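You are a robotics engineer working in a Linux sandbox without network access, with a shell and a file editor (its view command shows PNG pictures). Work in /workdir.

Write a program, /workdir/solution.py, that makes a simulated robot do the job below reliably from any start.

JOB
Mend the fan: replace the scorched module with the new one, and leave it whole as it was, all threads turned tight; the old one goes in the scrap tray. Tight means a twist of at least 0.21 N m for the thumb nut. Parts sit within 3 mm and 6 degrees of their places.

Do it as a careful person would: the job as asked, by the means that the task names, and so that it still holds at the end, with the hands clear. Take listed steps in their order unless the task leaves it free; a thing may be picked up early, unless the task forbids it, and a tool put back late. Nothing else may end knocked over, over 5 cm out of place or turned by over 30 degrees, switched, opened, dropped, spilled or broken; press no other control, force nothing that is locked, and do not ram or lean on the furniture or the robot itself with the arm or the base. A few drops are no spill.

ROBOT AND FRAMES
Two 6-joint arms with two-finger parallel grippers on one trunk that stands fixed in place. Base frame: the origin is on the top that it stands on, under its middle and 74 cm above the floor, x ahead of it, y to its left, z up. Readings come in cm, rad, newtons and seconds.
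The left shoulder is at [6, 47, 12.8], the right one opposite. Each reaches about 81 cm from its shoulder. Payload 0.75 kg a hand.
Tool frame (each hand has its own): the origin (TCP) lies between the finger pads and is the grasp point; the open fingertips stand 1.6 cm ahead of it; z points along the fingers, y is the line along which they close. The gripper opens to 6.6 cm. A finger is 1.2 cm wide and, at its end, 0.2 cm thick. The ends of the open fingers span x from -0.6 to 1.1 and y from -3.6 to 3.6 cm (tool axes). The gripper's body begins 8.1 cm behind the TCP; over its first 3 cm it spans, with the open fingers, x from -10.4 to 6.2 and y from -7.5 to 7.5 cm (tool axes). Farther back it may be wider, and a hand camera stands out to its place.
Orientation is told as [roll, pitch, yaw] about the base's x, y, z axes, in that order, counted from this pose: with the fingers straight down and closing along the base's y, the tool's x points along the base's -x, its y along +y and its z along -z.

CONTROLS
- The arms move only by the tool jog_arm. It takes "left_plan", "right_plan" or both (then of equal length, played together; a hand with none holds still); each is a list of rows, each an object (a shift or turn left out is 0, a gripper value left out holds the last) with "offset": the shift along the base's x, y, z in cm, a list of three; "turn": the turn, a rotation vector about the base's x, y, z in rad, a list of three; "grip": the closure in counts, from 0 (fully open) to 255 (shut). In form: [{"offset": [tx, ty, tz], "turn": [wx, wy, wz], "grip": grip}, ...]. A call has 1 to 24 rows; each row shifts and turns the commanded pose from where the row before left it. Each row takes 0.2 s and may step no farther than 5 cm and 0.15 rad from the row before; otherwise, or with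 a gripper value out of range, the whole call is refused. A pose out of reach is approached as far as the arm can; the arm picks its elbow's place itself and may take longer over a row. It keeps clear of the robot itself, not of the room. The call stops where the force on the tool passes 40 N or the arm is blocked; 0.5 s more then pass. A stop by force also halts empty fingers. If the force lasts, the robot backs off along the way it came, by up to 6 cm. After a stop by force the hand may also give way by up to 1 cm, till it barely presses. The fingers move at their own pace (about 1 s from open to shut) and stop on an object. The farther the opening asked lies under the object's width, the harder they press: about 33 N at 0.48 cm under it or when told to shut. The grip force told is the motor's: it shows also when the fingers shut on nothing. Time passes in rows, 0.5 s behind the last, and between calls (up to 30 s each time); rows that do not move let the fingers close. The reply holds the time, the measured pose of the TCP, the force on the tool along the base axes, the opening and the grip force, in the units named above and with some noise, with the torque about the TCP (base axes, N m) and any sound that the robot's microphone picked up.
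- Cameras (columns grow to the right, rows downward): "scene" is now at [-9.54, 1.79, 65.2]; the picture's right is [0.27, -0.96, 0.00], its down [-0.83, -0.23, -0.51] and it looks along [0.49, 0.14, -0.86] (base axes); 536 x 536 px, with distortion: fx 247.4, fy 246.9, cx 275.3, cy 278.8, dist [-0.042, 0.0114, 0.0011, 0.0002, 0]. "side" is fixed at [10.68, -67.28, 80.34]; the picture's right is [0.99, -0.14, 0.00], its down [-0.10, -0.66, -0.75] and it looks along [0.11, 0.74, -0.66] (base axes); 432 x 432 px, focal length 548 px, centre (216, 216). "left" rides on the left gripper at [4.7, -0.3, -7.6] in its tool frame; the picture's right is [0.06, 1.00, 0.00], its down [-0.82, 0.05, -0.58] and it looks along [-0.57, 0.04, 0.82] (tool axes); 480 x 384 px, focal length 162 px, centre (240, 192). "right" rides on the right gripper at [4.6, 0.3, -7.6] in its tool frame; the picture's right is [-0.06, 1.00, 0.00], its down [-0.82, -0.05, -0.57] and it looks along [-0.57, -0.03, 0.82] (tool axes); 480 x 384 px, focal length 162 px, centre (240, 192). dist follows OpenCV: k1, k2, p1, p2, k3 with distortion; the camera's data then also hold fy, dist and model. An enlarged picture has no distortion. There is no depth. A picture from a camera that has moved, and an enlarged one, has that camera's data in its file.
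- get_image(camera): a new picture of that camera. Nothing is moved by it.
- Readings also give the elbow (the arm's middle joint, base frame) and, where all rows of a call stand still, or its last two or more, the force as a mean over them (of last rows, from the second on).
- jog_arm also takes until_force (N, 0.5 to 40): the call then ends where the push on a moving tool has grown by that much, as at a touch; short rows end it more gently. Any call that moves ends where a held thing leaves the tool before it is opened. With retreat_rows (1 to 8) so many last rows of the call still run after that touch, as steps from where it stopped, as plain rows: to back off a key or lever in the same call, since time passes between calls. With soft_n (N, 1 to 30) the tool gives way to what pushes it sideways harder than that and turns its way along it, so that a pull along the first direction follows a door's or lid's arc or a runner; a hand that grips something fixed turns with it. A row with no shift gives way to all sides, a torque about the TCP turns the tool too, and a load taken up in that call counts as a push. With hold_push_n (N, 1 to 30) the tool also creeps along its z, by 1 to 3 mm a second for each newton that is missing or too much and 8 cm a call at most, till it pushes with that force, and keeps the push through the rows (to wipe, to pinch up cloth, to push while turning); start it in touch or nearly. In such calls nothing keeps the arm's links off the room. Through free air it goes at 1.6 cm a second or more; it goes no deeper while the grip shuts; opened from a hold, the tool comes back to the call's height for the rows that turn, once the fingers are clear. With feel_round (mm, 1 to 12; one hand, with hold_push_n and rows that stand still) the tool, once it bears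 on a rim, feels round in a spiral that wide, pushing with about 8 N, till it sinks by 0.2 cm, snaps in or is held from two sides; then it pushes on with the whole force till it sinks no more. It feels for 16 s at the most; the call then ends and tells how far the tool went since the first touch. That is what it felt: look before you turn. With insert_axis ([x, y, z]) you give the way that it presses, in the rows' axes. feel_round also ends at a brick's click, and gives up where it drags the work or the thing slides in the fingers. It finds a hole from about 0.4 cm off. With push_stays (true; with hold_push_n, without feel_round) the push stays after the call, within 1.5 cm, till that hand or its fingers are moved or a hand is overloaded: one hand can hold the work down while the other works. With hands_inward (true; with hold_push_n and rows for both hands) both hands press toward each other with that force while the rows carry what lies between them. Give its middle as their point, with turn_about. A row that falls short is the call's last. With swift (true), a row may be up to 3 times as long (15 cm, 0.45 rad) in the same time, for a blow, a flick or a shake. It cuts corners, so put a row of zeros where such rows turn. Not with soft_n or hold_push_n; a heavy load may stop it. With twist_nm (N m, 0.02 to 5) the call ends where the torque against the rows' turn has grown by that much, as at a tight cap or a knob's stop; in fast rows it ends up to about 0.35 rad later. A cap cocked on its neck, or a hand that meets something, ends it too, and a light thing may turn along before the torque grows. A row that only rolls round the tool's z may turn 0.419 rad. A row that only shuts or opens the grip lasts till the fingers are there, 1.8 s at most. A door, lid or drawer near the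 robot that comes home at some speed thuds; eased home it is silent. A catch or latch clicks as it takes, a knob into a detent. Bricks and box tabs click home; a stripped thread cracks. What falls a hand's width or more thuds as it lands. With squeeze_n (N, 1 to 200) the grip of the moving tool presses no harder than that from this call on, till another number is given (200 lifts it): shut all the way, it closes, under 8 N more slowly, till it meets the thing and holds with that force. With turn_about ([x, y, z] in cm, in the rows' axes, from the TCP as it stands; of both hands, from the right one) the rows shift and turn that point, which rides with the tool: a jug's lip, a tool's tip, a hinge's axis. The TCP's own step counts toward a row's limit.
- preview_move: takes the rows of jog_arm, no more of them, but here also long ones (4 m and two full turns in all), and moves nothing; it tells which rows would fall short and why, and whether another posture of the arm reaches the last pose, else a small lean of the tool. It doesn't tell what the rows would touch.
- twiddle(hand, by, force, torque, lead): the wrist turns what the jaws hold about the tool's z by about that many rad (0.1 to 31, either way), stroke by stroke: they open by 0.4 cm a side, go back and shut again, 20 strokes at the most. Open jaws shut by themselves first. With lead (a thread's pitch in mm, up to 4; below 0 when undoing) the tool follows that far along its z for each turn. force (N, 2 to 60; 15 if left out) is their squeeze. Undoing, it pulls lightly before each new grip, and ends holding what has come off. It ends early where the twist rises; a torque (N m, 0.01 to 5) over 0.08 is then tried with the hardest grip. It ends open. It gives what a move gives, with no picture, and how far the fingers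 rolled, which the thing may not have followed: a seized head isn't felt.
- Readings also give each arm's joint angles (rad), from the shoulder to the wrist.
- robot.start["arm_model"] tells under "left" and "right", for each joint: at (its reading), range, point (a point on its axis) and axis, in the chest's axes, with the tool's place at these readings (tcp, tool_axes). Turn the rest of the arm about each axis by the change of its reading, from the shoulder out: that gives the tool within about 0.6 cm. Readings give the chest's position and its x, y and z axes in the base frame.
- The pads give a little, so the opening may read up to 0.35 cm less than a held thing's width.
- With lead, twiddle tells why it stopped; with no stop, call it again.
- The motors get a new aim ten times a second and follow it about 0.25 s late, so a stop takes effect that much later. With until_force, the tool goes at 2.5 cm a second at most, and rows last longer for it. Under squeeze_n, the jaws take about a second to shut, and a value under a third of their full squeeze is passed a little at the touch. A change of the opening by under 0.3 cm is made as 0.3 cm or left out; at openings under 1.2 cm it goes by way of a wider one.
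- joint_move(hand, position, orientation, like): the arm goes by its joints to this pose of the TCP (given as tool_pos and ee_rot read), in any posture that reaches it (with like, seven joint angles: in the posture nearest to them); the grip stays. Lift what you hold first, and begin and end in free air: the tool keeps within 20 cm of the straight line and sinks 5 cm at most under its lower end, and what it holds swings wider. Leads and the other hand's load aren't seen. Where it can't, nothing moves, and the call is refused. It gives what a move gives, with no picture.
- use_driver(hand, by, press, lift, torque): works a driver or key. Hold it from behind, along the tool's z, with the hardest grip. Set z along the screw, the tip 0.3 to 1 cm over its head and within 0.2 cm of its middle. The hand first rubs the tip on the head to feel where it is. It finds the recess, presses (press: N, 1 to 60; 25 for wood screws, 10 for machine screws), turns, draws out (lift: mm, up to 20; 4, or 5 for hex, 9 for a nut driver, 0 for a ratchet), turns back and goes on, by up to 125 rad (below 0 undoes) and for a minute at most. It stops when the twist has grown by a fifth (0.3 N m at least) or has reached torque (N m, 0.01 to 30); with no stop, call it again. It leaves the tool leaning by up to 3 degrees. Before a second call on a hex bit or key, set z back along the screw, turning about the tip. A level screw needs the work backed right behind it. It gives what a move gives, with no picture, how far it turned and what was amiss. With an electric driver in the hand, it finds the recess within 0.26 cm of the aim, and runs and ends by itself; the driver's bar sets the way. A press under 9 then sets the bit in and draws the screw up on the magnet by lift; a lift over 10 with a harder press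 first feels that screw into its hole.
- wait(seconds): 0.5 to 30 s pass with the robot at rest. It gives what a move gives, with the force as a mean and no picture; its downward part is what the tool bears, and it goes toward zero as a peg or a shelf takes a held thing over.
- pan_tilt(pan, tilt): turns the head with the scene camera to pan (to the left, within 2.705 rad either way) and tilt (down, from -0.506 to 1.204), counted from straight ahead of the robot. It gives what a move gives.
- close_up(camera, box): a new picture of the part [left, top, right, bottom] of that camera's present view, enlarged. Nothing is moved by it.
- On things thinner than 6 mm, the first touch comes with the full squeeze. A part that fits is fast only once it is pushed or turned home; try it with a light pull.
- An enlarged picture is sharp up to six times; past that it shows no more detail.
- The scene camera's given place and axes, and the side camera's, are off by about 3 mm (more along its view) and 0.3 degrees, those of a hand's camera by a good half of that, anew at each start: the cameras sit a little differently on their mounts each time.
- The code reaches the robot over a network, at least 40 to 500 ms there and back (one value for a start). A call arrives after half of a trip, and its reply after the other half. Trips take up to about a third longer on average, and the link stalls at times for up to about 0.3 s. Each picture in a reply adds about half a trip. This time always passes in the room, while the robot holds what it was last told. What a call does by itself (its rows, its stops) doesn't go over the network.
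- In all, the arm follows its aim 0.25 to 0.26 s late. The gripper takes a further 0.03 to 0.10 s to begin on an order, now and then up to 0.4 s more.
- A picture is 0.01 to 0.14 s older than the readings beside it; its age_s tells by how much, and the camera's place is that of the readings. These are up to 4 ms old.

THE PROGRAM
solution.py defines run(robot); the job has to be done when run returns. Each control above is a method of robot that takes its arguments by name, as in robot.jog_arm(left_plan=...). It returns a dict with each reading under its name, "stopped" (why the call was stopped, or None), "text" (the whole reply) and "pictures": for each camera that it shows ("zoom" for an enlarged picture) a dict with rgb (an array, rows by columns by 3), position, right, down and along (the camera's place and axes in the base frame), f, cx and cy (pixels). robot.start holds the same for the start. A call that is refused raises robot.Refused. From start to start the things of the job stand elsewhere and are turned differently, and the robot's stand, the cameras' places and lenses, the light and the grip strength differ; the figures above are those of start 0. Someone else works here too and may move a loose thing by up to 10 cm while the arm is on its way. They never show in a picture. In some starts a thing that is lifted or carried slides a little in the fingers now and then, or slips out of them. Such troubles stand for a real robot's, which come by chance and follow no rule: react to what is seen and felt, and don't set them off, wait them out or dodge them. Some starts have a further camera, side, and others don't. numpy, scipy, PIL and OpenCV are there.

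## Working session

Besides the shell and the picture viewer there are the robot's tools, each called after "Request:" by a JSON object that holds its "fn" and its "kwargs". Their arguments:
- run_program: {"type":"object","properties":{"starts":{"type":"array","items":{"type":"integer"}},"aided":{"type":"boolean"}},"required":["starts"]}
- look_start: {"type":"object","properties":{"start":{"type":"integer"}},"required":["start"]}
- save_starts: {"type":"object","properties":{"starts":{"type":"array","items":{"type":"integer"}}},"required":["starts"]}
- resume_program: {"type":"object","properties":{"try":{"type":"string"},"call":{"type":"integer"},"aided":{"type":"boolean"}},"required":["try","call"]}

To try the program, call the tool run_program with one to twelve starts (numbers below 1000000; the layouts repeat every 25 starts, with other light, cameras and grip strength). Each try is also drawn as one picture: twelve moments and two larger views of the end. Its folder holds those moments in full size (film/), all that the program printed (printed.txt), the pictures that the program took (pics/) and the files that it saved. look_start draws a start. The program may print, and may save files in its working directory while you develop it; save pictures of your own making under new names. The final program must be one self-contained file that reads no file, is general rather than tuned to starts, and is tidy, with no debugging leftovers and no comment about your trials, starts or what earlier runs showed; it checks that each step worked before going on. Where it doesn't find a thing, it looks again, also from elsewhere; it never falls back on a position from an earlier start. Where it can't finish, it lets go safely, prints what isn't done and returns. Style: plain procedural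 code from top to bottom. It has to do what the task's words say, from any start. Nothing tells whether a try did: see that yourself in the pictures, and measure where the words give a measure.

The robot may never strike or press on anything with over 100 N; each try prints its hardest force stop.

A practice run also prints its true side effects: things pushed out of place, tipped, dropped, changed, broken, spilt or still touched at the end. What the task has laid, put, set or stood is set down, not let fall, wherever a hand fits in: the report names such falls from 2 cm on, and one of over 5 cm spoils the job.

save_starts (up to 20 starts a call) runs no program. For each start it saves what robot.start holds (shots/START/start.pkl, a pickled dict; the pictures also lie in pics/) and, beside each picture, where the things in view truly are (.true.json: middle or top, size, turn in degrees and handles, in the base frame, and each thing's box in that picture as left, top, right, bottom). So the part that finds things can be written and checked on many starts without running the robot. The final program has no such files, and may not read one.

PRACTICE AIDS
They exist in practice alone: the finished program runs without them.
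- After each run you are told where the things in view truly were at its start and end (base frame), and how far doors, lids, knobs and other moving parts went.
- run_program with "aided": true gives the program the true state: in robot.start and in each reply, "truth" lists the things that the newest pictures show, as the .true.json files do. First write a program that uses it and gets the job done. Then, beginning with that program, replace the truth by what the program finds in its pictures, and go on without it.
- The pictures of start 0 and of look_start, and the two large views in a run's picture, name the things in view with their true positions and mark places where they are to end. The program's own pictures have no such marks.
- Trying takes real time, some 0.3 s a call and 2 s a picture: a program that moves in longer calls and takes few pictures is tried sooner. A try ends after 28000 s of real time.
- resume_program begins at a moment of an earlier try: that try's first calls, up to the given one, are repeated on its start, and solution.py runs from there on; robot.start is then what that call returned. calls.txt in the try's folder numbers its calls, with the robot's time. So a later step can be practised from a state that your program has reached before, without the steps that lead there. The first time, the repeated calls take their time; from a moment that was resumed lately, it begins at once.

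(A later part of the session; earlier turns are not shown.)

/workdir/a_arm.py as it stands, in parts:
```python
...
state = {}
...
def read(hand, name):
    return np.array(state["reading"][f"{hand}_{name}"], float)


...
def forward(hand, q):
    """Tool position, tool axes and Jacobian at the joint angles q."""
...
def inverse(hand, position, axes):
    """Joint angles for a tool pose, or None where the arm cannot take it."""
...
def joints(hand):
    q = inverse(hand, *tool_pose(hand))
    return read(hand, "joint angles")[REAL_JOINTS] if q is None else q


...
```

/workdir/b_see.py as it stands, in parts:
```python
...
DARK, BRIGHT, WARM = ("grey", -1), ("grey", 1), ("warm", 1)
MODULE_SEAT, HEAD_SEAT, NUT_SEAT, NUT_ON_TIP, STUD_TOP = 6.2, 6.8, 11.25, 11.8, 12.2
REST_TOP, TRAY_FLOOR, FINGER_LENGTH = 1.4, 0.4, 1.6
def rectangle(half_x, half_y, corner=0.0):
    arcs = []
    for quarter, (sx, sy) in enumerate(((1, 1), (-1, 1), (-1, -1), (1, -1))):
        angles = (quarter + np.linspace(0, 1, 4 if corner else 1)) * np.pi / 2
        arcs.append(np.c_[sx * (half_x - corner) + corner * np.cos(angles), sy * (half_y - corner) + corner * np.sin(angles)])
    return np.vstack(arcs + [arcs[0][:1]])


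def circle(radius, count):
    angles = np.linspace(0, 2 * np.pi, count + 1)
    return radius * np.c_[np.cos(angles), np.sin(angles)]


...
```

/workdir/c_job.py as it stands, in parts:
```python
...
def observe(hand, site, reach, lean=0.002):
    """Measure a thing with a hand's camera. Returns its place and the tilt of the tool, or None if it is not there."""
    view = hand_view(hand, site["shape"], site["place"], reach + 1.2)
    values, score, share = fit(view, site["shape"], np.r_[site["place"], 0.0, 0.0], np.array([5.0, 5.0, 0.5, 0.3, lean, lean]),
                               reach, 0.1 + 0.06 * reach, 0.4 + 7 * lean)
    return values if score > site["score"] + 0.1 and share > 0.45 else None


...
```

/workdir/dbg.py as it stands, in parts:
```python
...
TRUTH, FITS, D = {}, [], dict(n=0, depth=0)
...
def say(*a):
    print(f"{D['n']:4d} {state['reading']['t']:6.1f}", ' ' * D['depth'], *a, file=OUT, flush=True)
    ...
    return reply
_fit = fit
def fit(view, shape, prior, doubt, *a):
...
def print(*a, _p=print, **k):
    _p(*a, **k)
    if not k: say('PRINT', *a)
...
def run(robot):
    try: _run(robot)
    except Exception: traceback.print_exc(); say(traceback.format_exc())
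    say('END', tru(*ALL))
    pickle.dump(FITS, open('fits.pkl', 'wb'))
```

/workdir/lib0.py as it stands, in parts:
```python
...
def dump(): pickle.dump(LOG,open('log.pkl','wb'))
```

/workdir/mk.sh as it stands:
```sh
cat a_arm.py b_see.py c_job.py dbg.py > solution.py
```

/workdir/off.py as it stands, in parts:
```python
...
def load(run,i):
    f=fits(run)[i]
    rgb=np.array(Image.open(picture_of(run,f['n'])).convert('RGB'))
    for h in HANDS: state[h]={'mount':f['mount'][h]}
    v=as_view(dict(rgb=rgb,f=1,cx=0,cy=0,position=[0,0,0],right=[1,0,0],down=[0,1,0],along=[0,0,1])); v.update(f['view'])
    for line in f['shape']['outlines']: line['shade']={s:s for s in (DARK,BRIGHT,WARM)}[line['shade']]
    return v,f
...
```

Request:
{"fn": "run_program", "kwargs": {"starts": [0,16,2,7], "aided": true}}

```text
start 0: the program ran to its end; ended at 287 s after 243 calls; force stops 0; side effects: none; picture: runs/017_start0/film.png
truly, at the start (base frame, cm): stove fan foot middle [30.6, 17.6, 6.1], turned -104.0 degrees; new module middle [13.4, 6.2, 1.7], turned -118.0 degrees; stove fan head middle [28.9, 18.0, 9.0], turned -104.0 degrees; thumb nut middle [30.6, 17.6, 12.0], turned -104.0 degrees; scrap top [13.3, 28.8, 0.4], turned -146.0 degrees; left curio cabinet left door middle [50.7, -62.7, 26.0], turned to 0.0 degrees (shut 0.0, open 100.0); green swivel arm middle [49.1, 42.1, 1.2], turned -45.0 degrees; scrap tray middle [13.3, 28.8, 1.1], turned -146.0 degrees; stove fan leaflet middle [36.7, -8.6, 13.3], turned -134.0 degrees; blue swivel arm middle [55.5, 48.4, 1.2], turned -45.0 degrees; tower knob middle [48.7, 61.0, 1.2], turned -135.0 degrees
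truly, at the end (base frame, cm): stove fan foot middle [32.0, 16.1, 6.1], turned -95.0 degrees; new module middle [13.4, 6.2, 1.7], turned -118.0 degrees; stove fan head middle [30.2, 16.3, 9.0], turned -95.0 degrees; thumb nut middle [28.8, 35.3, 0.8], turned 79.0 degrees; scrap top [13.3, 28.8, 0.4], turned -146.0 degrees; scrap tray middle [13.3, 28.8, 1.1], turned -146.0 degrees; green swivel arm middle [49.1, 42.1, 1.2], turned -45.0 degrees; blue swivel arm middle [55.5, 48.4, 1.2], turned -45.0 degrees; left curio cabinet left door middle [50.7, -62.7, 26.0], turned to 0.0 degrees (shut 0.0, open 100.0); tower knob middle [48.7, 61.0, 1.2], turned -135.0 degrees; module rest middle [13.4, 6.2, 0.7], turned -118.0 degrees; dog biscuit middle [53.7, 65.1, 0.8], turned -135.0 degrees; stove fan leaflet middle [36.7, -8.6, 13.3], turned -134.0 degrees
truly, parts that move: left curio cabinet left door turns from 0 (shut) to 100 (open) degrees: 0 at the start, 0 to 0 on the way, 0 at the end
Traceback (most recent call last):
  File "solution.py", line 1115, in run
    try: _run(robot)
         ~~~~^^^^^^^
  File "solution.py", line 1050, in run
    mend()
    ~~~~^^
  File "solution.py", line 1040, in mend
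    bring(part, goal)
    ~~~~~^^^^^^^^^^^^
  File "solution.py", line 1005, in bring
    set_down(hand, spot)
    ~~~~~~~~^^^^^^^^^^^^
  File "solution.py", line 1094, in g
    try: r = f(*a, **k)
             ~^^^^^^^^^
  File "solution.py", line 848, in set_down
    if not lies_at(hand, part, site["place"]):
           ~~~~~~~^^^^^^^^^^^^^^^^^^^^^^^^^^^
  File "solution.py", line 1094, in g
    try: r = f(*a, **k)
             ~^^^^^^^^^
  File "solution.py", line 830, in lies_at
    return values is not None and np.hypot(*(values - place)[:2]) < 0.8 and abs(values[2] - place[2]) < 0.45
                                             ~~~~~~~^~~~~~~
ValueError: operands could not be broadcast together with shapes (6,) (4,)

start 16: the program ran to its end; ended at 374 s after 245 calls; force stops 0; side effects: none; picture: runs/017_start16/film.png
truly, at the start (base frame, cm): stove fan foot middle [11.0, 24.0, 6.1], turned -165.0 degrees; new module middle [0.0, 13.7, 1.7], turned -135.0 degrees; stove fan head middle [10.5, 25.7, 9.0], turned -165.0 degrees; thumb nut middle [11.0, 24.0, 12.0], turned -165.0 degrees; scrap top [33.7, 25.9, 0.4], turned -161.0 degrees; left curio cabinet left door middle [50.7, -62.7, 26.0], turned to 0.0 degrees (shut 0.0, open 100.0); scrap tray middle [33.7, 25.9, 1.1], turned -161.0 degrees; green swivel arm middle [49.1, 42.1, 1.2], turned -45.0 degrees; stove fan leaflet middle [21.2, -6.9, 13.3], turned -137.0 degrees
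truly, at the end (base frame, cm): stove fan foot middle [11.0, 21.9, 6.1], turned -146.0 degrees; new module middle [0.0, 13.7, 1.7], turned -135.0 degrees; stove fan head middle [10.0, 23.4, 9.0], turned -146.0 degrees; thumb nut middle [28.6, 39.1, 0.8], turned 45.0 degrees; scrap top [33.7, 25.9, 0.4], turned -161.0 degrees; scrap tray middle [33.7, 25.9, 1.1], turned -161.0 degrees; green swivel arm middle [49.1, 42.1, 1.2], turned -45.0 degrees; blue swivel arm middle [55.5, 48.4, 1.2], turned -45.0 degrees; tower knob middle [48.7, 61.0, 1.2], turned -135.0 degrees; left curio cabinet left door middle [50.7, -62.7, 26.0], turned to 0.0 degrees (shut 0.0, open 100.0); dog biscuit middle [53.7, 65.1, 0.8], turned -135.0 degrees; module rest middle [0.0, 13.7, 0.7], turned -135.0 degrees; stove fan leaflet middle [21.2, -6.9, 13.3], turned -137.0 degrees
truly, parts that move: left curio cabinet left door turns from 0 (shut) to 100 (open) degrees: 0 at the start, 0 to 0 on the way, 0 at the end
Traceback (most recent call last):
  File "solution.py", line 1115, in run
    try: _run(robot)
         ~~~~^^^^^^^
  File "solution.py", line 1050, in run
    mend()
    ~~~~^^
  File "solution.py", line 1040, in mend
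    bring(part, goal)
    ~~~~~^^^^^^^^^^^^
  File "solution.py", line 1005, in bring
    set_down(hand, spot)
    ~~~~~~~~^^^^^^^^^^^^
  File "solution.py", line 1094, in g
    try: r = f(*a, **k)
             ~^^^^^^^^^
  File "solution.py", line 848, in set_down
    if not lies_at(hand, part, site["place"]):
           ~~~~~~~^^^^^^^^^^^^^^^^^^^^^^^^^^^
  File "solution.py", line 1094, in g
    try: r = f(*a, **k)
             ~^^^^^^^^^
  File "solution.py", line 830, in lies_at
    return values is not None and np.hypot(*(values - place)[:2]) < 0.8 and abs(values[2] - place[2]) < 0.45
                                             ~~~~~~~^~~~~~~
ValueError: operands could not be broadcast together with shapes (6,) (4,)

start 2: the program ran to its end; ended at 284 s after 235 calls; force stops 0; side effects: none; picture: runs/017_start2/film.png
truly, at the start (base frame, cm): stove fan foot middle [22.1, 18.0, 6.1], turned 157.0 degrees; new module middle [10.0, 7.8, 1.7], turned -150.0 degrees; stove fan head middle [22.8, 19.6, 9.0], turned 157.0 degrees; thumb nut middle [22.1, 18.0, 12.0], turned 157.0 degrees; scrap top [28.2, 35.2, 0.4], turned -108.0 degrees; left curio cabinet left door middle [50.7, -62.7, 26.0], turned to 0.0 degrees (shut 0.0, open 100.0); scrap tray middle [28.2, 35.2, 1.1], turned -108.0 degrees; green swivel arm middle [49.1, 42.1, 1.2], turned -45.0 degrees; tower knob middle [48.7, 61.0, 1.2], turned -135.0 degrees; blue swivel arm middle [55.5, 48.4, 1.2], turned -45.0 degrees; dog biscuit middle [53.7, 65.1, 0.8], turned -135.0 degrees
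truly, at the end (base frame, cm): stove fan foot middle [22.3, 16.9, 6.1], turned 159.0 degrees; new module middle [10.0, 7.8, 1.7], turned -150.0 degrees; stove fan head middle [22.9, 18.5, 9.0], turned 158.0 degrees; thumb nut middle [6.2, 20.5, 0.8], turned -86.0 degrees; scrap top [28.2, 35.2, 0.4], turned -108.0 degrees; module rest middle [10.0, 7.8, 0.7], turned -150.0 degrees; scrap tray middle [28.2, 35.2, 1.1], turned -108.0 degrees; left curio cabinet left door middle [50.7, -62.7, 26.0], turned to 0.0 degrees (shut 0.0, open 100.0); stove fan leaflet middle [40.4, -3.7, 13.3], turned -133.0 degrees
truly, parts that move: left curio cabinet left door turns from 0 (shut) to 100 (open) degrees: 0 at the start, 0 to 0 on the way, 0 at the end
Traceback (most recent call last):
  File "solution.py", line 1115, in run
    try: _run(robot)
         ~~~~^^^^^^^
  File "solution.py", line 1050, in run
    mend()
    ~~~~^^
  File "solution.py", line 1040, in mend
    bring(part, goal)
    ~~~~~^^^^^^^^^^^^
  File "solution.py", line 1005, in bring
    set_down(hand, spot)
    ~~~~~~~~^^^^^^^^^^^^
  File "solution.py", line 1094, in g
    try: r = f(*a, **k)
             ~^^^^^^^^^
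  File "solution.py", line 848, in set_down
    if not lies_at(hand, part, site["place"]):
           ~~~~~~~^^^^^^^^^^^^^^^^^^^^^^^^^^^
  File "solution.py", line 1094, in g
    try: r = f(*a, **k)
             ~^^^^^^^^^
  File "solution.py", line 830, in lies_at
    return values is not None and np.hypot(*(values - place)[:2]) < 0.8 and abs(values[2] - place[2]) < 0.45
                                             ~~~~~~~^~~~~~~
ValueError: operands could not be broadcast together with shapes (6,) (4,)

start 7: the program ran to its end; ended at 423 s after 319 calls; force stops 0; side effects: none; picture: runs/017_start7/film.png
truly, at the start (base frame, cm): stove fan foot middle [22.8, 7.6, 6.1], turned -165.0 degrees; new module middle [9.3, 12.3, 1.7], turned -145.0 degrees; stove fan head middle [22.4, 9.3, 9.0], turned -165.0 degrees; thumb nut middle [22.8, 7.6, 12.0], turned -165.0 degrees; scrap top [26.3, 35.7, 0.4], turned -137.0 degrees; scrap tray middle [26.3, 35.7, 1.1], turned -137.0 degrees; green swivel arm middle [49.1, 42.1, 1.2], turned -45.0 degrees; left curio cabinet left door middle [50.7, -62.7, 26.0], turned to 0.0 degrees (shut 0.0, open 100.0); blue swivel arm middle [55.5, 48.4, 1.2], turned -45.0 degrees; model car middle [55.5, -52.7, 9.0], turned 120.0 degrees; tower knob middle [48.7, 61.0, 1.2], turned -135.0 degrees; module rest middle [9.3, 12.3, 0.7], turned -145.0 degrees; stove fan leaflet middle [38.4, -4.9, 13.3], turned -134.0 degrees; dog biscuit middle [53.7, 65.1, 0.8], turned -135.0 degrees
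truly, at the end (base frame, cm): stove fan foot middle [22.7, 5.9, 6.1], turned -156.0 degrees; new module middle [9.3, 12.3, 1.7], turned -145.0 degrees; stove fan head middle [21.9, 7.5, 9.0], turned -155.0 degrees; thumb nut middle [18.1, 22.5, 0.8], turned -2.0 degrees; scrap top [26.3, 35.7, 0.4], turned -137.0 degrees; module rest middle [9.3, 12.3, 0.7], turned -145.0 degrees; scrap tray middle [26.3, 35.7, 1.1], turned -137.0 degrees; left curio cabinet left door middle [50.7, -62.7, 26.0], turned to 0.0 degrees (shut 0.0, open 100.0); stove fan leaflet middle [38.4, -4.9, 13.3], turned -134.0 degrees; green swivel arm middle [49.1, 42.1, 1.2], turned -45.0 degrees; model car middle [55.5, -52.7, 9.0], turned 120.0 degrees
truly, parts that move: left curio cabinet left door turns from 0 (shut) to 100 (open) degrees: 0 at the start, 0 to 0 on the way, 0 at the end
Trying again: the hand does not come into line with the fan
Traceback (most recent call last):
  File "solution.py", line 1115, in run
    try: _run(robot)
         ~~~~^^^^^^^
  File "solution.py", line 1050, in run
    mend()
    ~~~~^^
  File "solution.py", line 1040, in mend
    bring(part, goal)
    ~~~~~^^^^^^^^^^^^
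  File "solution.py", line 1005, in bring
    set_down(hand, spot)
    ~~~~~~~~^^^^^^^^^^^^
  File "solution.py", line 1094, in g
    try: r = f(*a, **k)
             ~^^^^^^^^^
  File "solution.py", line 848, in set_down
    if not lies_at(hand, part, site["place"]):
           ~~~~~~~^^^^^^^^^^^^^^^^^^^^^^^^^^^
  File "solution.py", line 1094, in g
    try: r = f(*a, **k)
             ~^^^^^^^^^
  File "solution.py", line 830, in lies_at
    return values is not None and np.hypot(*(values - place)[:2]) < 0.8 and abs(values[2] - place[2]) < 0.45
                                             ~~~~~~~^~~~~~~
ValueError: operands could not be broadcast together with shapes (6,) (4,)
```

```bash
cd /workdir && sed -i 's/np.hypot(\*(values - place)\[:2\]) < 0.8/np.hypot(*(values[:2] - place[:2])) < 0.8/' c_job.py && sed -n '/> unscrew/,/< unscrew/p' runs/017_start0/trace.txt | cut -c6-150 | sed 's/thumb nut //; s/  */ /g'; echo;  sed -n '/> unscrew/,/< unscrew/p' runs/017_start7/trace.txt | cut -c6-150 | sed 's/thumb nut //; s/  */ /g' | head -32; sed -n 50,64p runs/017_start0/moves.txt
```

```text
 42.3 > unscrew thumb nut
 56.2 fit#5 4 at [31.05 17.66 0.1 ] d(mm) [-0.38 -0.83 0.01] dyaw -0.1 tilt [-0.27 -0.06] sc 0.93 sh 0.93
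 62.1 fit#6 4 at [31. 17.6 0.2] d(mm) [-0.52 -0.58 1. ] dyaw -0.1 tilt [-0.25 -0.08] sc 0.92 sh 0.96
 68.8 < grasp w 2.96 tcp [30.97 17.72 13.47] F [ 5.3 -7.2 -0.4] Tz -0.03 foot=[30.6, 17.6, 6.1]/-104.0 nut=[30.6, 17.6, 12.0]/-104.0
 85.0 < turn_nut False q6 2.74 seat 11.34 tcp [31.03 17.68 13.37] F [-3.8 2.8 3.3] Tz -0.03
 94.8 fit#7 4 at [31.05 17.62 0.17] d(mm) [ 0.53 0.18 -0.28] dyaw 0.1 tilt [-0.22 -0.03] sc 0.93 sh 0.92
 101.2 < grasp w 2.96 tcp [31.16 17.55 13.57] F [-2.3 3.5 -0.4] Tz 0.02 foot=[30.6, 17.6, 6.1]/-104.0 nut=[30.6, 17.6, 12.1]/-158.0
 107.2 < turn_nut False q6 2.73 seat 11.42 tcp [31.22 17.21 13.55] F [-1.4 1.1 -0.4] Tz -0.12
 115.0 fit#8 4 at [31.19 17.32 0.18] d(mm) [ 1.44 -3.03 0.07] dyaw 0.7 tilt [-0.18 -0.06] sc 0.95 sh 0.95
 121.4 < grasp w 2.93 tcp [31.33 17.28 13.79] F [ 0.7 -0.8 0.6] Tz 0.0 foot=[30.8, 17.3, 6.1]/-103.0 nut=[30.8, 17.3, 12.2]/151.0
 129.2 < turn_nut False q6 2.74 seat 11.51 tcp [31.66 16.96 13.73] F [ 0.8 -1.4 3.2] Tz -0.03
 140.3 fit#9 4 at [31.68 17.09 0.15] d(mm) [ 4.88 -2.26 -0.3 ] dyaw 5.7 tilt [-0.24 -0.02] sc 0.95 sh 0.96
 146.7 < grasp w 2.93 tcp [31.5 17.21 13.75] F [-5.2 5.1 0.4] Tz -0.08 foot=[31.3, 17.1, 6.1]/-97.0 nut=[31.3, 17.1, 12.3]/106.0
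 154.6 < turn_nut False q6 2.83 seat 11.59 tcp [31.79 17.11 13.72] F [-4. 4.6 -0.3] Tz -0.08
 164.1 fit#10 4 at [31.87 16.87 0.16] d(mm) [ 1.92 -2.19 0.14] dyaw 0.9 tilt [-0.24 -0.03] sc 0.93 sh 0.94
 170.5 < grasp w 2.96 tcp [31.86 16.93 13.89] F [-5.4 8.2 0.5] Tz -0.06 foot=[31.5, 16.9, 6.1]/-96.0 nut=[31.5, 16.9, 12.3]/53.0
 177.4 < turn_nut False q6 2.74 seat 11.68 tcp [32. 16.76 13.88] F [-3.1 2.3 5.6] Tz -0.05
 184.2 fit#11 4 at [32.02 16.69 0.15] d(mm) [ 1.46 -1.8 -0.09] dyaw 0.4 tilt [-0.26 -0.06] sc 0.94 sh 0.90
 189.4 < grasp w 2.96 tcp [32.03 16.69 13.91] F [ 4.9 -6. -1.7] Tz 0.03 foot=[31.6, 16.6, 6.1]/-96.0 nut=[31.6, 16.6, 12.4]/3.0
 197.1 < turn_nut False q6 2.73 seat 11.77 tcp [32. 16.68 13.87] F [-0.9 0.4 4. ] Tz -0.06
 207.4 fit#12 4 at [32.03 16.64 0.12] d(mm) [ 0.12 -0.55 -0.26] dyaw 0.0 tilt [-0.25 -0.04] sc 0.93 sh 0.95
 214.0 < grasp w 2.96 tcp [32.08 16.61 14.25] F [ 2.3 -3.4 -0.1] Tz -0.01 foot=[31.6, 16.6, 6.1]/-96.0 nut=[31.6, 16.6, 12.5]/-45.0
 221.7 < turn_nut False q6 2.73 seat 11.80 tcp [32.21 16.38 14.22] F [-0.3 -0.3 1.4] Tz -0.05
 227.7 < lift side [-0.2 0.7] tcp [32.19 16.45 15.5 ] F [ 2.9 -3.5 -13.2] Tz -0.07
 227.7 fit#13 3 at [32.17 16.34 1.47] d(mm) [ 1.37 -3. 13.48] dyaw 0.2 tilt [0.02 0.21] sc 0.84 sh 0.74
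 233.0 < lower left 0.08 side [ 0. -0.3] tcp [32.21 16.35 14.3 ] F [-0.2 -1.1 -0.9] Tz -0.02
 243.6 fit#14 4 at [32.24 16.27 0.14] d(mm) [ 2.06 -3.64 0.16] dyaw -0.3 tilt [-0.16 0.04] sc 0.94 sh 0.92
 250.1 < grasp w 2.96 tcp [32.21 16.29 14.11] F [-5.8 5.5 -0.3] Tz 0.04 foot=[31.9, 16.2, 6.1]/-96.0 nut=[31.9, 16.2, 12.6]/-99.0
 258.0 < turn_nut False q6 2.73 seat 11.80 tcp [32.38 16.13 14.07] F [-3.6 5.3 3.4] Tz 0.01
 261.4 < lift side [-0.5 -0.6] tcp [32.33 16.07 15.24] F [ 1.3 -2.6 -6. ] Tz -0.07
 261.4 fit#15 3 at [32.32 16.17 0.1 ] d(mm) [ 0.84 -1.02 -0.44] dyaw 0.8 tilt [0.01 0.16] sc 0.75 sh 0.85
 261.4 < unscrew foot=[32.0, 16.1, 6.1]/-95.0 head=[30.2, 16.3, 9.0]/-95.0 nut=[32.0, 16.0, 13.8]/-150.0 new=[13.4, 6.2, 1.7]/-118.0 sco=[32.0, 

 60.4 > unscrew thumb nut
 76.8 fit#5 4 at [22.77 7.41 0.12] d(mm) [0.03 0.24 0.04] dyaw -0.1 tilt [-0. -0.02] sc 0.98 sh 0.84
 83.8 fit#6 4 at [22.74 7.42 0.14] d(mm) [-0.3 0.07 0.21] dyaw -0.1 tilt [-0.01 -0.07] sc 0.76 sh 0.88
 91.4 < grasp w 2.96 tcp [22.81 7.36 13.63] F [-3.8 8.3 0.1] Tz -0.03 foot=[22.9, 7.6, 6.1]/-165.0 nut=[22.9, 7.6, 12.0]/-165.0
 108.7 < turn_nut False q6 2.69 seat 11.34 tcp [22.79 6.92 13.52] F [ 0.1 -0.2 7.5] Tz -0.07
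 120.2 fit#7 4 at [22.75 7. 0.15] d(mm) [ 0.15 -4.15 0.01] dyaw 2.1 tilt [-0.07 -0.06] sc 0.77 sh 0.88
 128.3 < grasp w 2.89 tcp [23. 6.86 13.88] F [ 2.3 -5.1 0. ] Tz -0.02 foot=[22.9, 7.2, 6.1]/-163.0 nut=[22.9, 7.2, 12.1]/149.0
 136.6 < turn_nut False q6 2.73 seat 11.42 tcp [22.87 6.57 13.88] F [-0.6 -1.4 1.3] Tz -0.04
 146.5 fit#8 4 at [22.82 6.8 0.15] d(mm) [ 0.71 -2.06 0.06] dyaw 3.7 tilt [-0.04 -0.04] sc 0.77 sh 0.83
 154.2 < grasp w 2.96 tcp [22.71 6.79 13.43] F [ 5. -10.7 1.6] Tz 0.0 foot=[22.9, 6.9, 6.1]/-160.0 nut=[22.9, 6.9, 12.2]/96.0
 162.6 < turn_nut False q6 2.75 seat 11.51 tcp [22.69 6.83 13.45] F [ 2.6 -4.5 5.6] Tz -0.07
 174.1 fit#9 4 at [22.72 6.72 0.14] d(mm) [-1.08 -0.75 -0.08] dyaw -0.5 tilt [-0. -0.13] sc 0.73 sh 0.83
 177.0 < grasp w 2.96 tcp [22.74 6.68 13.7 ] F [ 4.4 -11.9 0.2] Tz -0.03 foot=[22.8, 6.9, 6.1]/-160.0 nut=[22.8, 6.9, 12.3]/42.0
 185.3 < turn_nut False q6 2.68 seat 11.59 tcp [22.71 6.59 13.71] F [ 2. -5.3 5.5] Tz -0.02
 194.4 fit#10 4 at [22.72 6.59 0.14] d(mm) [ 0.01 -1.32 -0.06] dyaw 0.9 tilt [-0.05 -0.07] sc 0.71 sh 0.86
 196.5 fit#11 4 at [22.7 6.63 0.16] d(mm) [-0.15 -0.97 0.11] dyaw 0.8 tilt [-0.01 -0.03] sc 0.97 sh 0.93
 201.5 fit#12 4 at [22.71 6.6 0.15] d(mm) [ 0.1 -0.24 -0.05] dyaw 0.1 tilt [-0.07 -0.08] sc 0.73 sh 0.83
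 209.1 < grasp w 2.92 tcp [22.62 6.69 13.7 ] F [-0.7 1.7 0.1] Tz -0.03 foot=[22.8, 6.9, 6.1]/-159.0 nut=[22.8, 6.9, 12.3]/-7.0
 215.6 < turn_nut False q6 2.71 seat 11.68 tcp [22.7 6.72 13.73] F [0.5 2.7 4.6] Tz -0.08
 222.2 fit#13 4 at [22.74 6.63 0.12] d(mm) [ 0.25 0.28 -0.27] dyaw -0.1 tilt [-0.02 -0.06] sc 0.74 sh 0.83
 229.8 < grasp w 2.96 tcp [22.79 6.6 13.8 ] F [ 1.8 -4.9 0.1] Tz -0.01 foot=[22.9, 6.9, 6.1]/-159.0 nut=[22.9, 6.9, 12.4]/-57.0
 238.1 < turn_nut False q6 2.70 seat 11.76 tcp [22.86 6.41 13.77] F [-0.2 0.2 1.3] Tz -0.07
 247.3 fit#14 4 at [22.85 6.41 0.14] d(mm) [ 1.17 -2.18 0.18] dyaw 1.6 tilt [-0.05 -0.02] sc 0.70 sh 0.89
 250.5 fit#15 4 at [22.85 6.44 0.11] d(mm) [ 1.16 -1.92 -0.16] dyaw 1.6 tilt [0.04 0. ] sc 0.93 sh 0.93
 257.5 fit#16 4 at [22.87 6.44 0.16] d(mm) [0.18 0.07 0.55] dyaw 0.0 tilt [-0.13 -0.04] sc 0.70 sh 0.80
 260.3 fit#17 4 at [22.89 6.47 0.11] d(mm) [0.35 0.35 0.01] dyaw 0.0 tilt [-0.02 0.01] sc 0.95 sh 0.88
 267.4 fit#18 4 at [22.87 6.46 0.14] d(mm) [-0.13 -0.09 0.3 ] dyaw -0.1 tilt [-0.01 -0.05] sc 0.71 sh 0.80
 269.5 fit#19 4 at [22.86 6.45 0.11] d(mm) [-0.32 -0.27 -0.01] dyaw 0.0 tilt [0.01 0. ] sc 0.94 sh 0.94
 272.4 fit#20 4 at [22.86 6.43 0.15] d(mm) [ 0.04 -0.11 0.4 ] dyaw -0.1 tilt [-0.05 -0.05] sc 0.71 sh 0.81
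 275.3 fit#21 4 at [22.89 6.45 0.16] d(mm) [0.4 0.07 0.48] dyaw -0.0 tilt [0.04 0. ] sc 0.95 sh 0.84
 279.2 fit#22 4 at [22.83 6.45 0.16] d(mm) [-0.68 -0.06 -0. ] dyaw -0.0 tilt [-0.13 -0.02] sc 0.69 sh 0.81
 282.2 fit#23 4 at [22.88 6.48 0.11] d(mm) [-0.12 0.3 -0.41] dyaw 0.0 tilt [ 0.04 -0.05] sc 0.94 sh 0.92
65 86.2 jog_arm 1 d [0 0 0] p [30.99 17.76 13.14] q6 2.738 F [-1.5  2.3 -0.9] Tz -0.01 w 4.52
66 87.1 jog_arm 1 d [0 0 0] p [30.99 17.76 13.14] q6 2.738 F [-1.1  1.6 -0.2] Tz 0.01 w 4.52
67 90.6 jog_arm 14 d [0 0 0] p [30.96 17.88 13.04] q6 -2.7 F [-0.2 -0.6  1.4] Tz 0.04 w 4.52
68 91.5 jog_arm 1 d [ 0.2  -0.52  0.87] p [31.06 17.59 13.79] q6 -2.658 F [-4.9  6.9 -1.9] Tz -0.01 w 4.52
69 92.3 jog_arm 1 d [-0.24  0.36 -0.58] p [30.91 17.6  13.62] q6 -2.66 F [ 1.3 -1.1  3.8] Tz 0.0 w 4.52
70 93.1 jog_arm 1 d [ 0.42 -0.21  0.43] p [31.06 17.5  13.63] q6 -2.669 F [-5.3  6.6 -2.2] Tz 0.0 w 4.52
71 93.9 jog_arm 1 d [-0.33  0.43  0.36] p [31.08 17.57 13.64] q6 -2.665 F [ 4.9 -7.3 -0.2] Tz 0.0 w 4.52
72 94.8 jog_arm 1 d [-0.1  -0.17 -0.01] p [30.99 17.62 13.55] q6 -2.663 F [ 6.6 -8.6  0.2] Tz 0.02 w 4.52
74 96.0 jog_arm 1 d [0.12 0.06 0.05] p [31.09 17.6  13.55] q6 -2.662 F [ 7.4 -8.5  0.7] Tz -0.03 w 4.52
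75 96.8 jog_arm 1 d [ 0.06 -0.1   0.42] p [31.03 17.71 13.68] q6 -2.662 F [ 1.8 -1.2 -4.8] Tz -0.05 w 4.52
76 97.7 jog_arm 1 d [ 0.15 -0.25 -0.77] p [31.12 17.56 13.67] q6 -2.669 F [-2.8  3.1  1.3] Tz -0.04 w 4.52
77 98.5 jog_arm 1 d [-0.22  0.13 -0.06] p [30.98 17.61 13.67] q6 -2.66 F [-2.9  4.3 -1.6] Tz -0.03 w 4.52
78 99.3 jog_arm 1 d [ 0.13  0.07 -0.07] p [31.05 17.71 13.61] q6 -2.667 F [-5.3  7.4 -2.1] Tz 0.0 w 4.52
79 100.1 jog_arm 1 d [ 0.01 -0.23  0.01] p [31.12 17.6  13.56] q6 -2.667 F [-5.3  6.7 -1.7] Tz 0.0 w 4.52
80 101.2 jog_arm 1 d [0 0 0] p [31.16 17.55 13.57] q6 -2.662 F [-2.3  3.5 -0.4] Tz 0.02 w 2.96
```

```bash
cd /workdir && python - <<'E'
s=open('c_job.py').read()
s=s.replace('''score > site["score"] + 0.1 and share > 0.45''','''score > site["score"] + (0.1 if reach > 1.0 else -0.1) and share > 0.45''')
open('c_job.py','w').write(s)
s=open('b_see.py').read()
s=s.replace("6.2, 6.8, 11.25, 11.8, 12.2","6.2, 6.8, 11.25, 11.87, 12.2")
open('b_see.py','w').write(s)
s=open('dbg.py').read()
s=s.replace("_fit = fit","""_play = play
JL = []
def play(hand, rows, **o):
    ok = False
    try:
        r = _play(hand, rows, **o); ok = not r
        return r
    finally:
        q = joints(hand)
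        JL.append(dict(n=D['n'], hand=hand, ok=ok, q=q, aim=inverse(hand, *state[hand]['aim']), J=forward(hand, q)[2], F=read(hand, 'contact_force'), T=read(hand, 'wrist_torque'),
                       rows=len(rows), grip='grip' in rows[0], held=state[hand]['held'] and state[hand]['held']['name'], lean=state[hand]['lean'].copy(), t=state['reading']['t']))
_fit = fit""")
s=s.replace("    pickle.dump(FITS, open('fits.pkl', 'wb'))","    pickle.dump(FITS, open('fits.pkl', 'wb')); pickle.dump(JL, open('joints.pkl', 'wb'))")
s=s.replace("traceback.print_exc(); say(traceback.format_exc())","print(traceback.format_exc()[-400:])")
open('dbg.py','w').write(s)
E
sh mk.sh
```

```text
(no output)
```

Request:
{"fn": "run_program", "kwargs": {"starts": [0,16,7,4], "aided": true}}

```text
start 0: the program ran to its end; ended at 874 s after 740 calls; force stops 0; side effects: none; picture: runs/018_start0/film.png
truly, at the start (base frame, cm): stove fan foot middle [30.6, 17.6, 6.1], turned -104.0 degrees; new module middle [13.4, 6.2, 1.7], turned -118.0 degrees; stove fan head middle [28.9, 18.0, 9.0], turned -104.0 degrees; thumb nut middle [30.6, 17.6, 12.0], turned -104.0 degrees; scrap top [13.3, 28.8, 0.4], turned -146.0 degrees; left curio cabinet left door middle [50.7, -62.7, 26.0], turned to 0.0 degrees (shut 0.0, open 100.0); green swivel arm middle [49.1, 42.1, 1.2], turned -45.0 degrees; scrap tray middle [13.3, 28.8, 1.1], turned -146.0 degrees; stove fan leaflet middle [36.7, -8.6, 13.3], turned -134.0 degrees; blue swivel arm middle [55.5, 48.4, 1.2], turned -45.0 degrees; tower knob middle [48.7, 61.0, 1.2], turned -135.0 degrees
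truly, at the end (base frame, cm): stove fan foot middle [34.2, 19.0, 6.1], turned -87.0 degrees; new module middle [34.2, 19.0, 6.5], turned -177.0 degrees; stove fan head middle [32.4, 18.9, 9.0], turned -86.0 degrees; thumb nut middle [34.2, 19.0, 12.0], turned 81.0 degrees; scorched module middle [13.4, 28.8, 0.7], turned -56.0 degrees; scrap top [13.0, 28.6, 0.4], turned -146.0 degrees; left curio cabinet left door middle [50.7, -62.7, 26.0], turned to 0.0 degrees (shut 0.0, open 100.0); green swivel arm middle [49.1, 42.1, 1.2], turned -45.0 degrees; scrap tray middle [13.0, 28.6, 1.1], turned -146.0 degrees; tower knob middle [48.7, 61.0, 1.2], turned -135.0 degrees; blue swivel arm middle [55.5, 48.4, 1.2], turned -45.0 degrees; stove fan leaflet middle [36.7, -8.6, 13.3], turned -134.0 degrees; dog biscuit middle [53.7, 65.1, 0.8], turned -135.0 degrees
truly, parts that move: left curio cabinet left door turns from 0 (shut) to 100 (open) degrees: 0 at the start, 0 to 0 on the way, 0 at the end
Not done: the left arm cannot reach [34.6 19.  16.4]

start 16: the program ran to its end; ended at 2407 s after 1304 calls; force stops 0; side effects: none; picture: runs/018_start16/film.png
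truly, at the start (base frame, cm): stove fan foot middle [11.0, 24.0, 6.1], turned -165.0 degrees; new module middle [0.0, 13.7, 1.7], turned -135.0 degrees; stove fan head middle [10.5, 25.7, 9.0], turned -165.0 degrees; thumb nut middle [11.0, 24.0, 12.0], turned -165.0 degrees; scrap top [33.7, 25.9, 0.4], turned -161.0 degrees; left curio cabinet left door middle [50.7, -62.7, 26.0], turned to 0.0 degrees (shut 0.0, open 100.0); scrap tray middle [33.7, 25.9, 1.1], turned -161.0 degrees; green swivel arm middle [49.1, 42.1, 1.2], turned -45.0 degrees; stove fan leaflet middle [21.2, -6.9, 13.3], turned -137.0 degrees
truly, at the end (base frame, cm): stove fan foot middle [11.0, 23.4, 6.1], turned -165.0 degrees; new module middle [11.0, 23.4, 6.5], turned 104.0 degrees; stove fan head middle [10.6, 25.1, 9.0], turned -166.0 degrees; thumb nut middle [11.0, 23.4, 12.0], turned -18.0 degrees; scorched module middle [33.0, 25.4, 0.7], turned -71.0 degrees; scrap top [32.9, 25.6, 0.4], turned -161.0 degrees; left curio cabinet left door middle [50.7, -62.7, 26.0], turned to 0.0 degrees (shut 0.0, open 100.0); green swivel arm middle [49.1, 42.1, 1.2], turned -45.0 degrees; scrap tray middle [32.9, 25.6, 1.1], turned -161.0 degrees; tower knob middle [48.7, 61.0, 1.2], turned -135.0 degrees; blue swivel arm middle [55.5, 48.4, 1.2], turned -45.0 degrees; stove fan leaflet middle [21.2, -6.9, 13.3], turned -137.0 degrees; dog biscuit middle [53.7, 65.1, 0.8], turned -135.0 degrees
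truly, parts that move: left curio cabinet left door turns from 0 (shut) to 100 (open) degrees: 0 at the start, 0 to 0 on the way, 0 at the end
Trying again: the hand does not come into line with the fan head
Trying again: the hand does not come into line with the fan head
Trying again: the hand does not come into line with the fan head
Trying again: the hand does not come into line with the fan head
Trying again: the hand does not come into line with the fan

start 7: the program ran to its end; ended at 1221 s after 994 calls; force stops 0; side effects: none; picture: runs/018_start7/film.png
truly, at the start (base frame, cm): stove fan foot middle [22.8, 7.6, 6.1], turned -165.0 degrees; new module middle [9.3, 12.3, 1.7], turned -145.0 degrees; stove fan head middle [22.4, 9.3, 9.0], turned -165.0 degrees; thumb nut middle [22.8, 7.6, 12.0], turned -165.0 degrees; scrap top [26.3, 35.7, 0.4], turned -137.0 degrees; scrap tray middle [26.3, 35.7, 1.1], turned -137.0 degrees; green swivel arm middle [49.1, 42.1, 1.2], turned -45.0 degrees; left curio cabinet left door middle [50.7, -62.7, 26.0], turned to 0.0 degrees (shut 0.0, open 100.0); blue swivel arm middle [55.5, 48.4, 1.2], turned -45.0 degrees; model car middle [55.5, -52.7, 9.0], turned 120.0 degrees; tower knob middle [48.7, 61.0, 1.2], turned -135.0 degrees; module rest middle [9.3, 12.3, 0.7], turned -145.0 degrees; stove fan leaflet middle [38.4, -4.9, 13.3], turned -134.0 degrees; dog biscuit middle [53.7, 65.1, 0.8], turned -135.0 degrees
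truly, at the end (base frame, cm): stove fan foot middle [22.9, 8.5, 6.1], turned -164.0 degrees; new module middle [22.9, 8.6, 6.5], turned -75.0 degrees; stove fan head middle [22.4, 10.3, 9.0], turned -165.0 degrees; thumb nut middle [22.9, 8.5, 12.0], turned -30.0 degrees; scorched module middle [26.8, 35.9, 0.7], turned 132.0 degrees; scrap top [27.0, 36.0, 0.4], turned -138.0 degrees; left curio cabinet left door middle [50.7, -62.7, 26.0], turned to 0.0 degrees (shut 0.0, open 100.0); scrap tray middle [27.0, 36.0, 1.1], turned -138.0 degrees; green swivel arm middle [49.1, 42.1, 1.2], turned -45.0 degrees; model car middle [55.5, -52.7, 9.0], turned 120.0 degrees; tower knob middle [48.7, 61.0, 1.2], turned -135.0 degrees; blue swivel arm middle [55.5, 48.4, 1.2], turned -45.0 degrees; dog biscuit middle [53.7, 65.1, 0.8], turned -135.0 degrees; stove fan leaflet middle [38.4, -4.9, 13.3], turned -134.0 degrees
truly, parts that move: left curio cabinet left door turns from 0 (shut) to 100 (open) degrees: 0 at the start, 0 to 0 on the way, 0 at the end
Trying again: stopped in row 9 (left hand): the held thing left the tool; the commanded pose is now the measured one

start 4: the program ran to its end; ended at 86 s after 74 calls; force stops 2, the hardest at 40 N; side effects: sf nut is still touched; picture: runs/018_start4/film.png
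truly, at the start (base frame, cm): stove fan foot middle [32.8, 0.0, 6.1], turned -140.0 degrees; new module middle [32.2, -13.6, 1.7], turned -92.0 degrees; stove fan head middle [31.7, 1.3, 9.0], turned -140.0 degrees; thumb nut middle [32.8, 0.0, 12.0], turned -140.0 degrees; scorched module middle [32.8, 0.0, 6.5], turned -140.0 degrees; scrap top [28.5, 23.5, 0.4], turned -83.0 degrees; module rest middle [32.2, -13.6, 0.7], turned -92.0 degrees; scrap tray middle [28.5, 23.5, 1.1], turned -83.0 degrees; stove fan leaflet middle [60.5, 13.9, 13.3], turned -92.0 degrees; green swivel arm middle [35.0, 44.5, 1.2], turned 0.0 degrees
truly, at the end (base frame, cm): stove fan foot middle [32.4, -1.0, 9.2], turned -141.0 degrees; new module middle [32.2, -13.6, 1.7], turned -92.0 degrees; stove fan head middle [31.3, 0.4, 12.1], turned -141.0 degrees; thumb nut middle [32.4, -0.8, 15.1], turned -141.0 degrees; scrap top [28.5, 23.5, 0.4], turned -83.0 degrees; module rest middle [32.2, -13.6, 0.7], turned -92.0 degrees; scrap tray middle [28.5, 23.5, 1.1], turned -83.0 degrees; green swivel arm middle [35.0, 44.5, 1.2], turned 0.0 degrees; stove fan leaflet middle [60.5, 13.9, 13.3], turned -92.0 degrees; blue swivel arm middle [35.0, 53.5, 1.2], turned 0.0 degrees; tower knob middle [21.3, 57.6, 1.2], turned -90.0 degrees; dog biscuit middle [21.9, 64.0, 0.8], turned -90.0 degrees; treat tower board middle [35.5, 75.0, 6.4], turned -90.0 degrees
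Not done: stopped in row 3 (right hand): the force on the tool passed its limit at 40 N (the readings are from after the stop); the commanded pose is now the measured one
 line 189, in move
    play(hand, rows)
    ~~~~^^^^^^^^^^^^
  File "solution.py", line 1084, in play
    r = _play(hand, rows, **o); ok = not r
  File "solution.py", line 159, in play
    raise Mishap(reply["stopped"])
<run_path>.Mishap: stopped in row 3 (right hand): the force on the tool passed its limit at 40 N (the readings are from after the stop); the commanded pose is now the measured one
```

```bash
cd /workdir && cat > t8.py <<'E'
import pickle,numpy as np,sys,glob
np.set_printoptions(precision=2,suppress=True,linewidth=200)
import matplotlib; matplotlib.use('Agg'); import matplotlib.pyplot as P
runs=sys.argv[1:]
fig,ax=P.subplots(len(runs)*2,6,figsize=(19,5*len(runs)))
for r,run in enumerate(runs):
    L=[l for l in pickle.load(open(f'runs/{run}/joints.pkl','rb')) if l['hand']=='left']
    tau=lambda l:-(l['J'][:3].T@l['F']/100+l['J'][3:].T@l['T'])
    D=[];S=[]
    for a,b in zip(L,L[1:]):
        if not(a['ok'] and b['ok']) or a['aim'] is None or b['aim'] is None: continue
        if b['rows']<=1 and np.abs(b['q']-a['q']).max()<.05: D.append(np.r_[(b['aim']-b['q'])-(a['aim']-a['q']),tau(b)-tau(a)])
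        if not b['held']: S.append(np.r_[b['q']-a['q'],tau(b),b['rows']])
    D=np.array(D);S=np.array(S)
    K=[(D[:,j]@D[:,6+j])/(D[:,j]@D[:,j]) for j in range(6)]
    print(run,'K',np.array(K),'rms',np.array([np.std(D[:,6+j]-K[j]*D[:,j]) for j in range(6)]))
    for s in(1,-1): print('  slide',s,np.array([np.median(S[s*S[:,j]>.003,6+j]) for j in range(6)]),'sd',np.array([np.std(S[s*S[:,j]>.003,6+j]) for j in range(6)]))
    for j in range(6):
        ax[2*r,j].plot(D[:,j]*1e3,D[:,6+j],'.',ms=2); ax[2*r+1,j].scatter(np.arcsinh(S[:,j]*1e3),S[:,6+j],s=3,c=S[:,12]>1,cmap='coolwarm')
P.tight_layout();P.savefig('v/m.png',dpi=85)
E
python t8.py 018_start0 018_start16 018_start7
```

```text
Traceback (most recent call last):
  File "/workdir/t8.py", line 3, in <module>
    import matplotlib; matplotlib.use('Agg'); import matplotlib.pyplot as P
    ^^^^^^^^^^^^^^^^^
ModuleNotFoundError: No module named 'matplotlib'
```

```bash
cd /workdir && cat > plot.py <<'E'
import numpy as np,cv2
def scat(x,y,title='',c=None,w=300,h=230):
    im=np.full((h,w,3),255,np.uint8); x=np.array(x);y=np.array(y)
    X=max(np.percentile(np.abs(x),99),1e-9)*1.05;Y=max(np.percentile(np.abs(y),99),1e-9)*1.1
    cv2.line(im,(w//2,0),(w//2,h),(200,200,200));cv2.line(im,(0,h//2),(w,h//2),(200,200,200))
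    for i,(a,b) in enumerate(zip(x,y)): cv2.circle(im,(int(w/2*(1+np.clip(a/X,-1,1))),int(h/2*(1-np.clip(b/Y,-1,1)))),1,(0,0,220) if c is not None and c[i] else (200,0,0),-1)
    cv2.putText(im,f'{title} x{X:.3g} y{Y:.3g}',(3,12),0,.42,(0,0,0)); cv2.rectangle(im,(0,0),(w-1,h-1),(0,0,0)); return im
def grid(rows): cv2.imwrite('v/m.png',np.vstack([np.hstack(r) for r in rows]))
E
python - <<'E'
s=open('/workdir/t8.py').read()
s=s.replace("import matplotlib; matplotlib.use('Agg'); import matplotlib.pyplot as P","from plot import *").replace("fig,ax=P.subplots(len(runs)*2,6,figsize=(19,5*len(runs)))","G=[]")
a=s.index("    for j in range(6):\n        ax")
s=s[:a]+"""    if r==0: G.append([scat(D[:,j]*1e3,D[:,6+j],f'K{j}') for j in range(6)])
    G.append([scat(np.arcsinh(S[:,j]*1e3),S[:,6+j],f'f{j}',S[:,12]>1) for j in range(6)])
grid(G)
"""
open('/workdir/t8.py','w').write(s)
E
python t8.py 018_start0 018_start16 018_start7
```

```text
018_start0 K [ 36.03  55.39 239.87  19.26 -24.98   1.58] rms [0.3  1.23 1.43 0.17 1.26 0.05]
  slide 1 [ 0.04 -0.11  2.23  0.07  0.24 -0.  ] sd [0.23 0.9  1.04 0.12 1.22 0.04]
  slide -1 [-0.1  -0.55 -1.43 -0.05  0.6   0.  ] sd [0.31 0.89 1.05 0.14 1.03 0.04]
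018_start16 K [ 32.49  55.65 248.68  14.57  19.52   1.63] rms [0.22 0.97 1.13 0.17 1.21 0.06]
  slide 1 [ 0.1  -0.24  1.54  0.05  0.28  0.01] sd [0.15 0.7  1.04 0.12 1.   0.04]
  slide -1 [-0.12 -0.39 -2.47  0.   -0.16 -0.  ] sd [0.15 0.66 0.8  0.12 1.03 0.04]
018_start7 K [ 29.05  37.57 278.16  17.78 -25.15   1.64] rms [0.3  1.33 1.67 0.16 1.58 0.04]
  slide 1 [ 0.08 -0.42  2.11  0.07 -0.22  0.01] sd [0.2  1.05 1.5  0.12 1.27 0.03]
  slide -1 [-0.16 -0.74 -2.56 -0.05  0.38 -0.01] sd [0.21 0.97 1.19 0.1  1.3  0.03]
```

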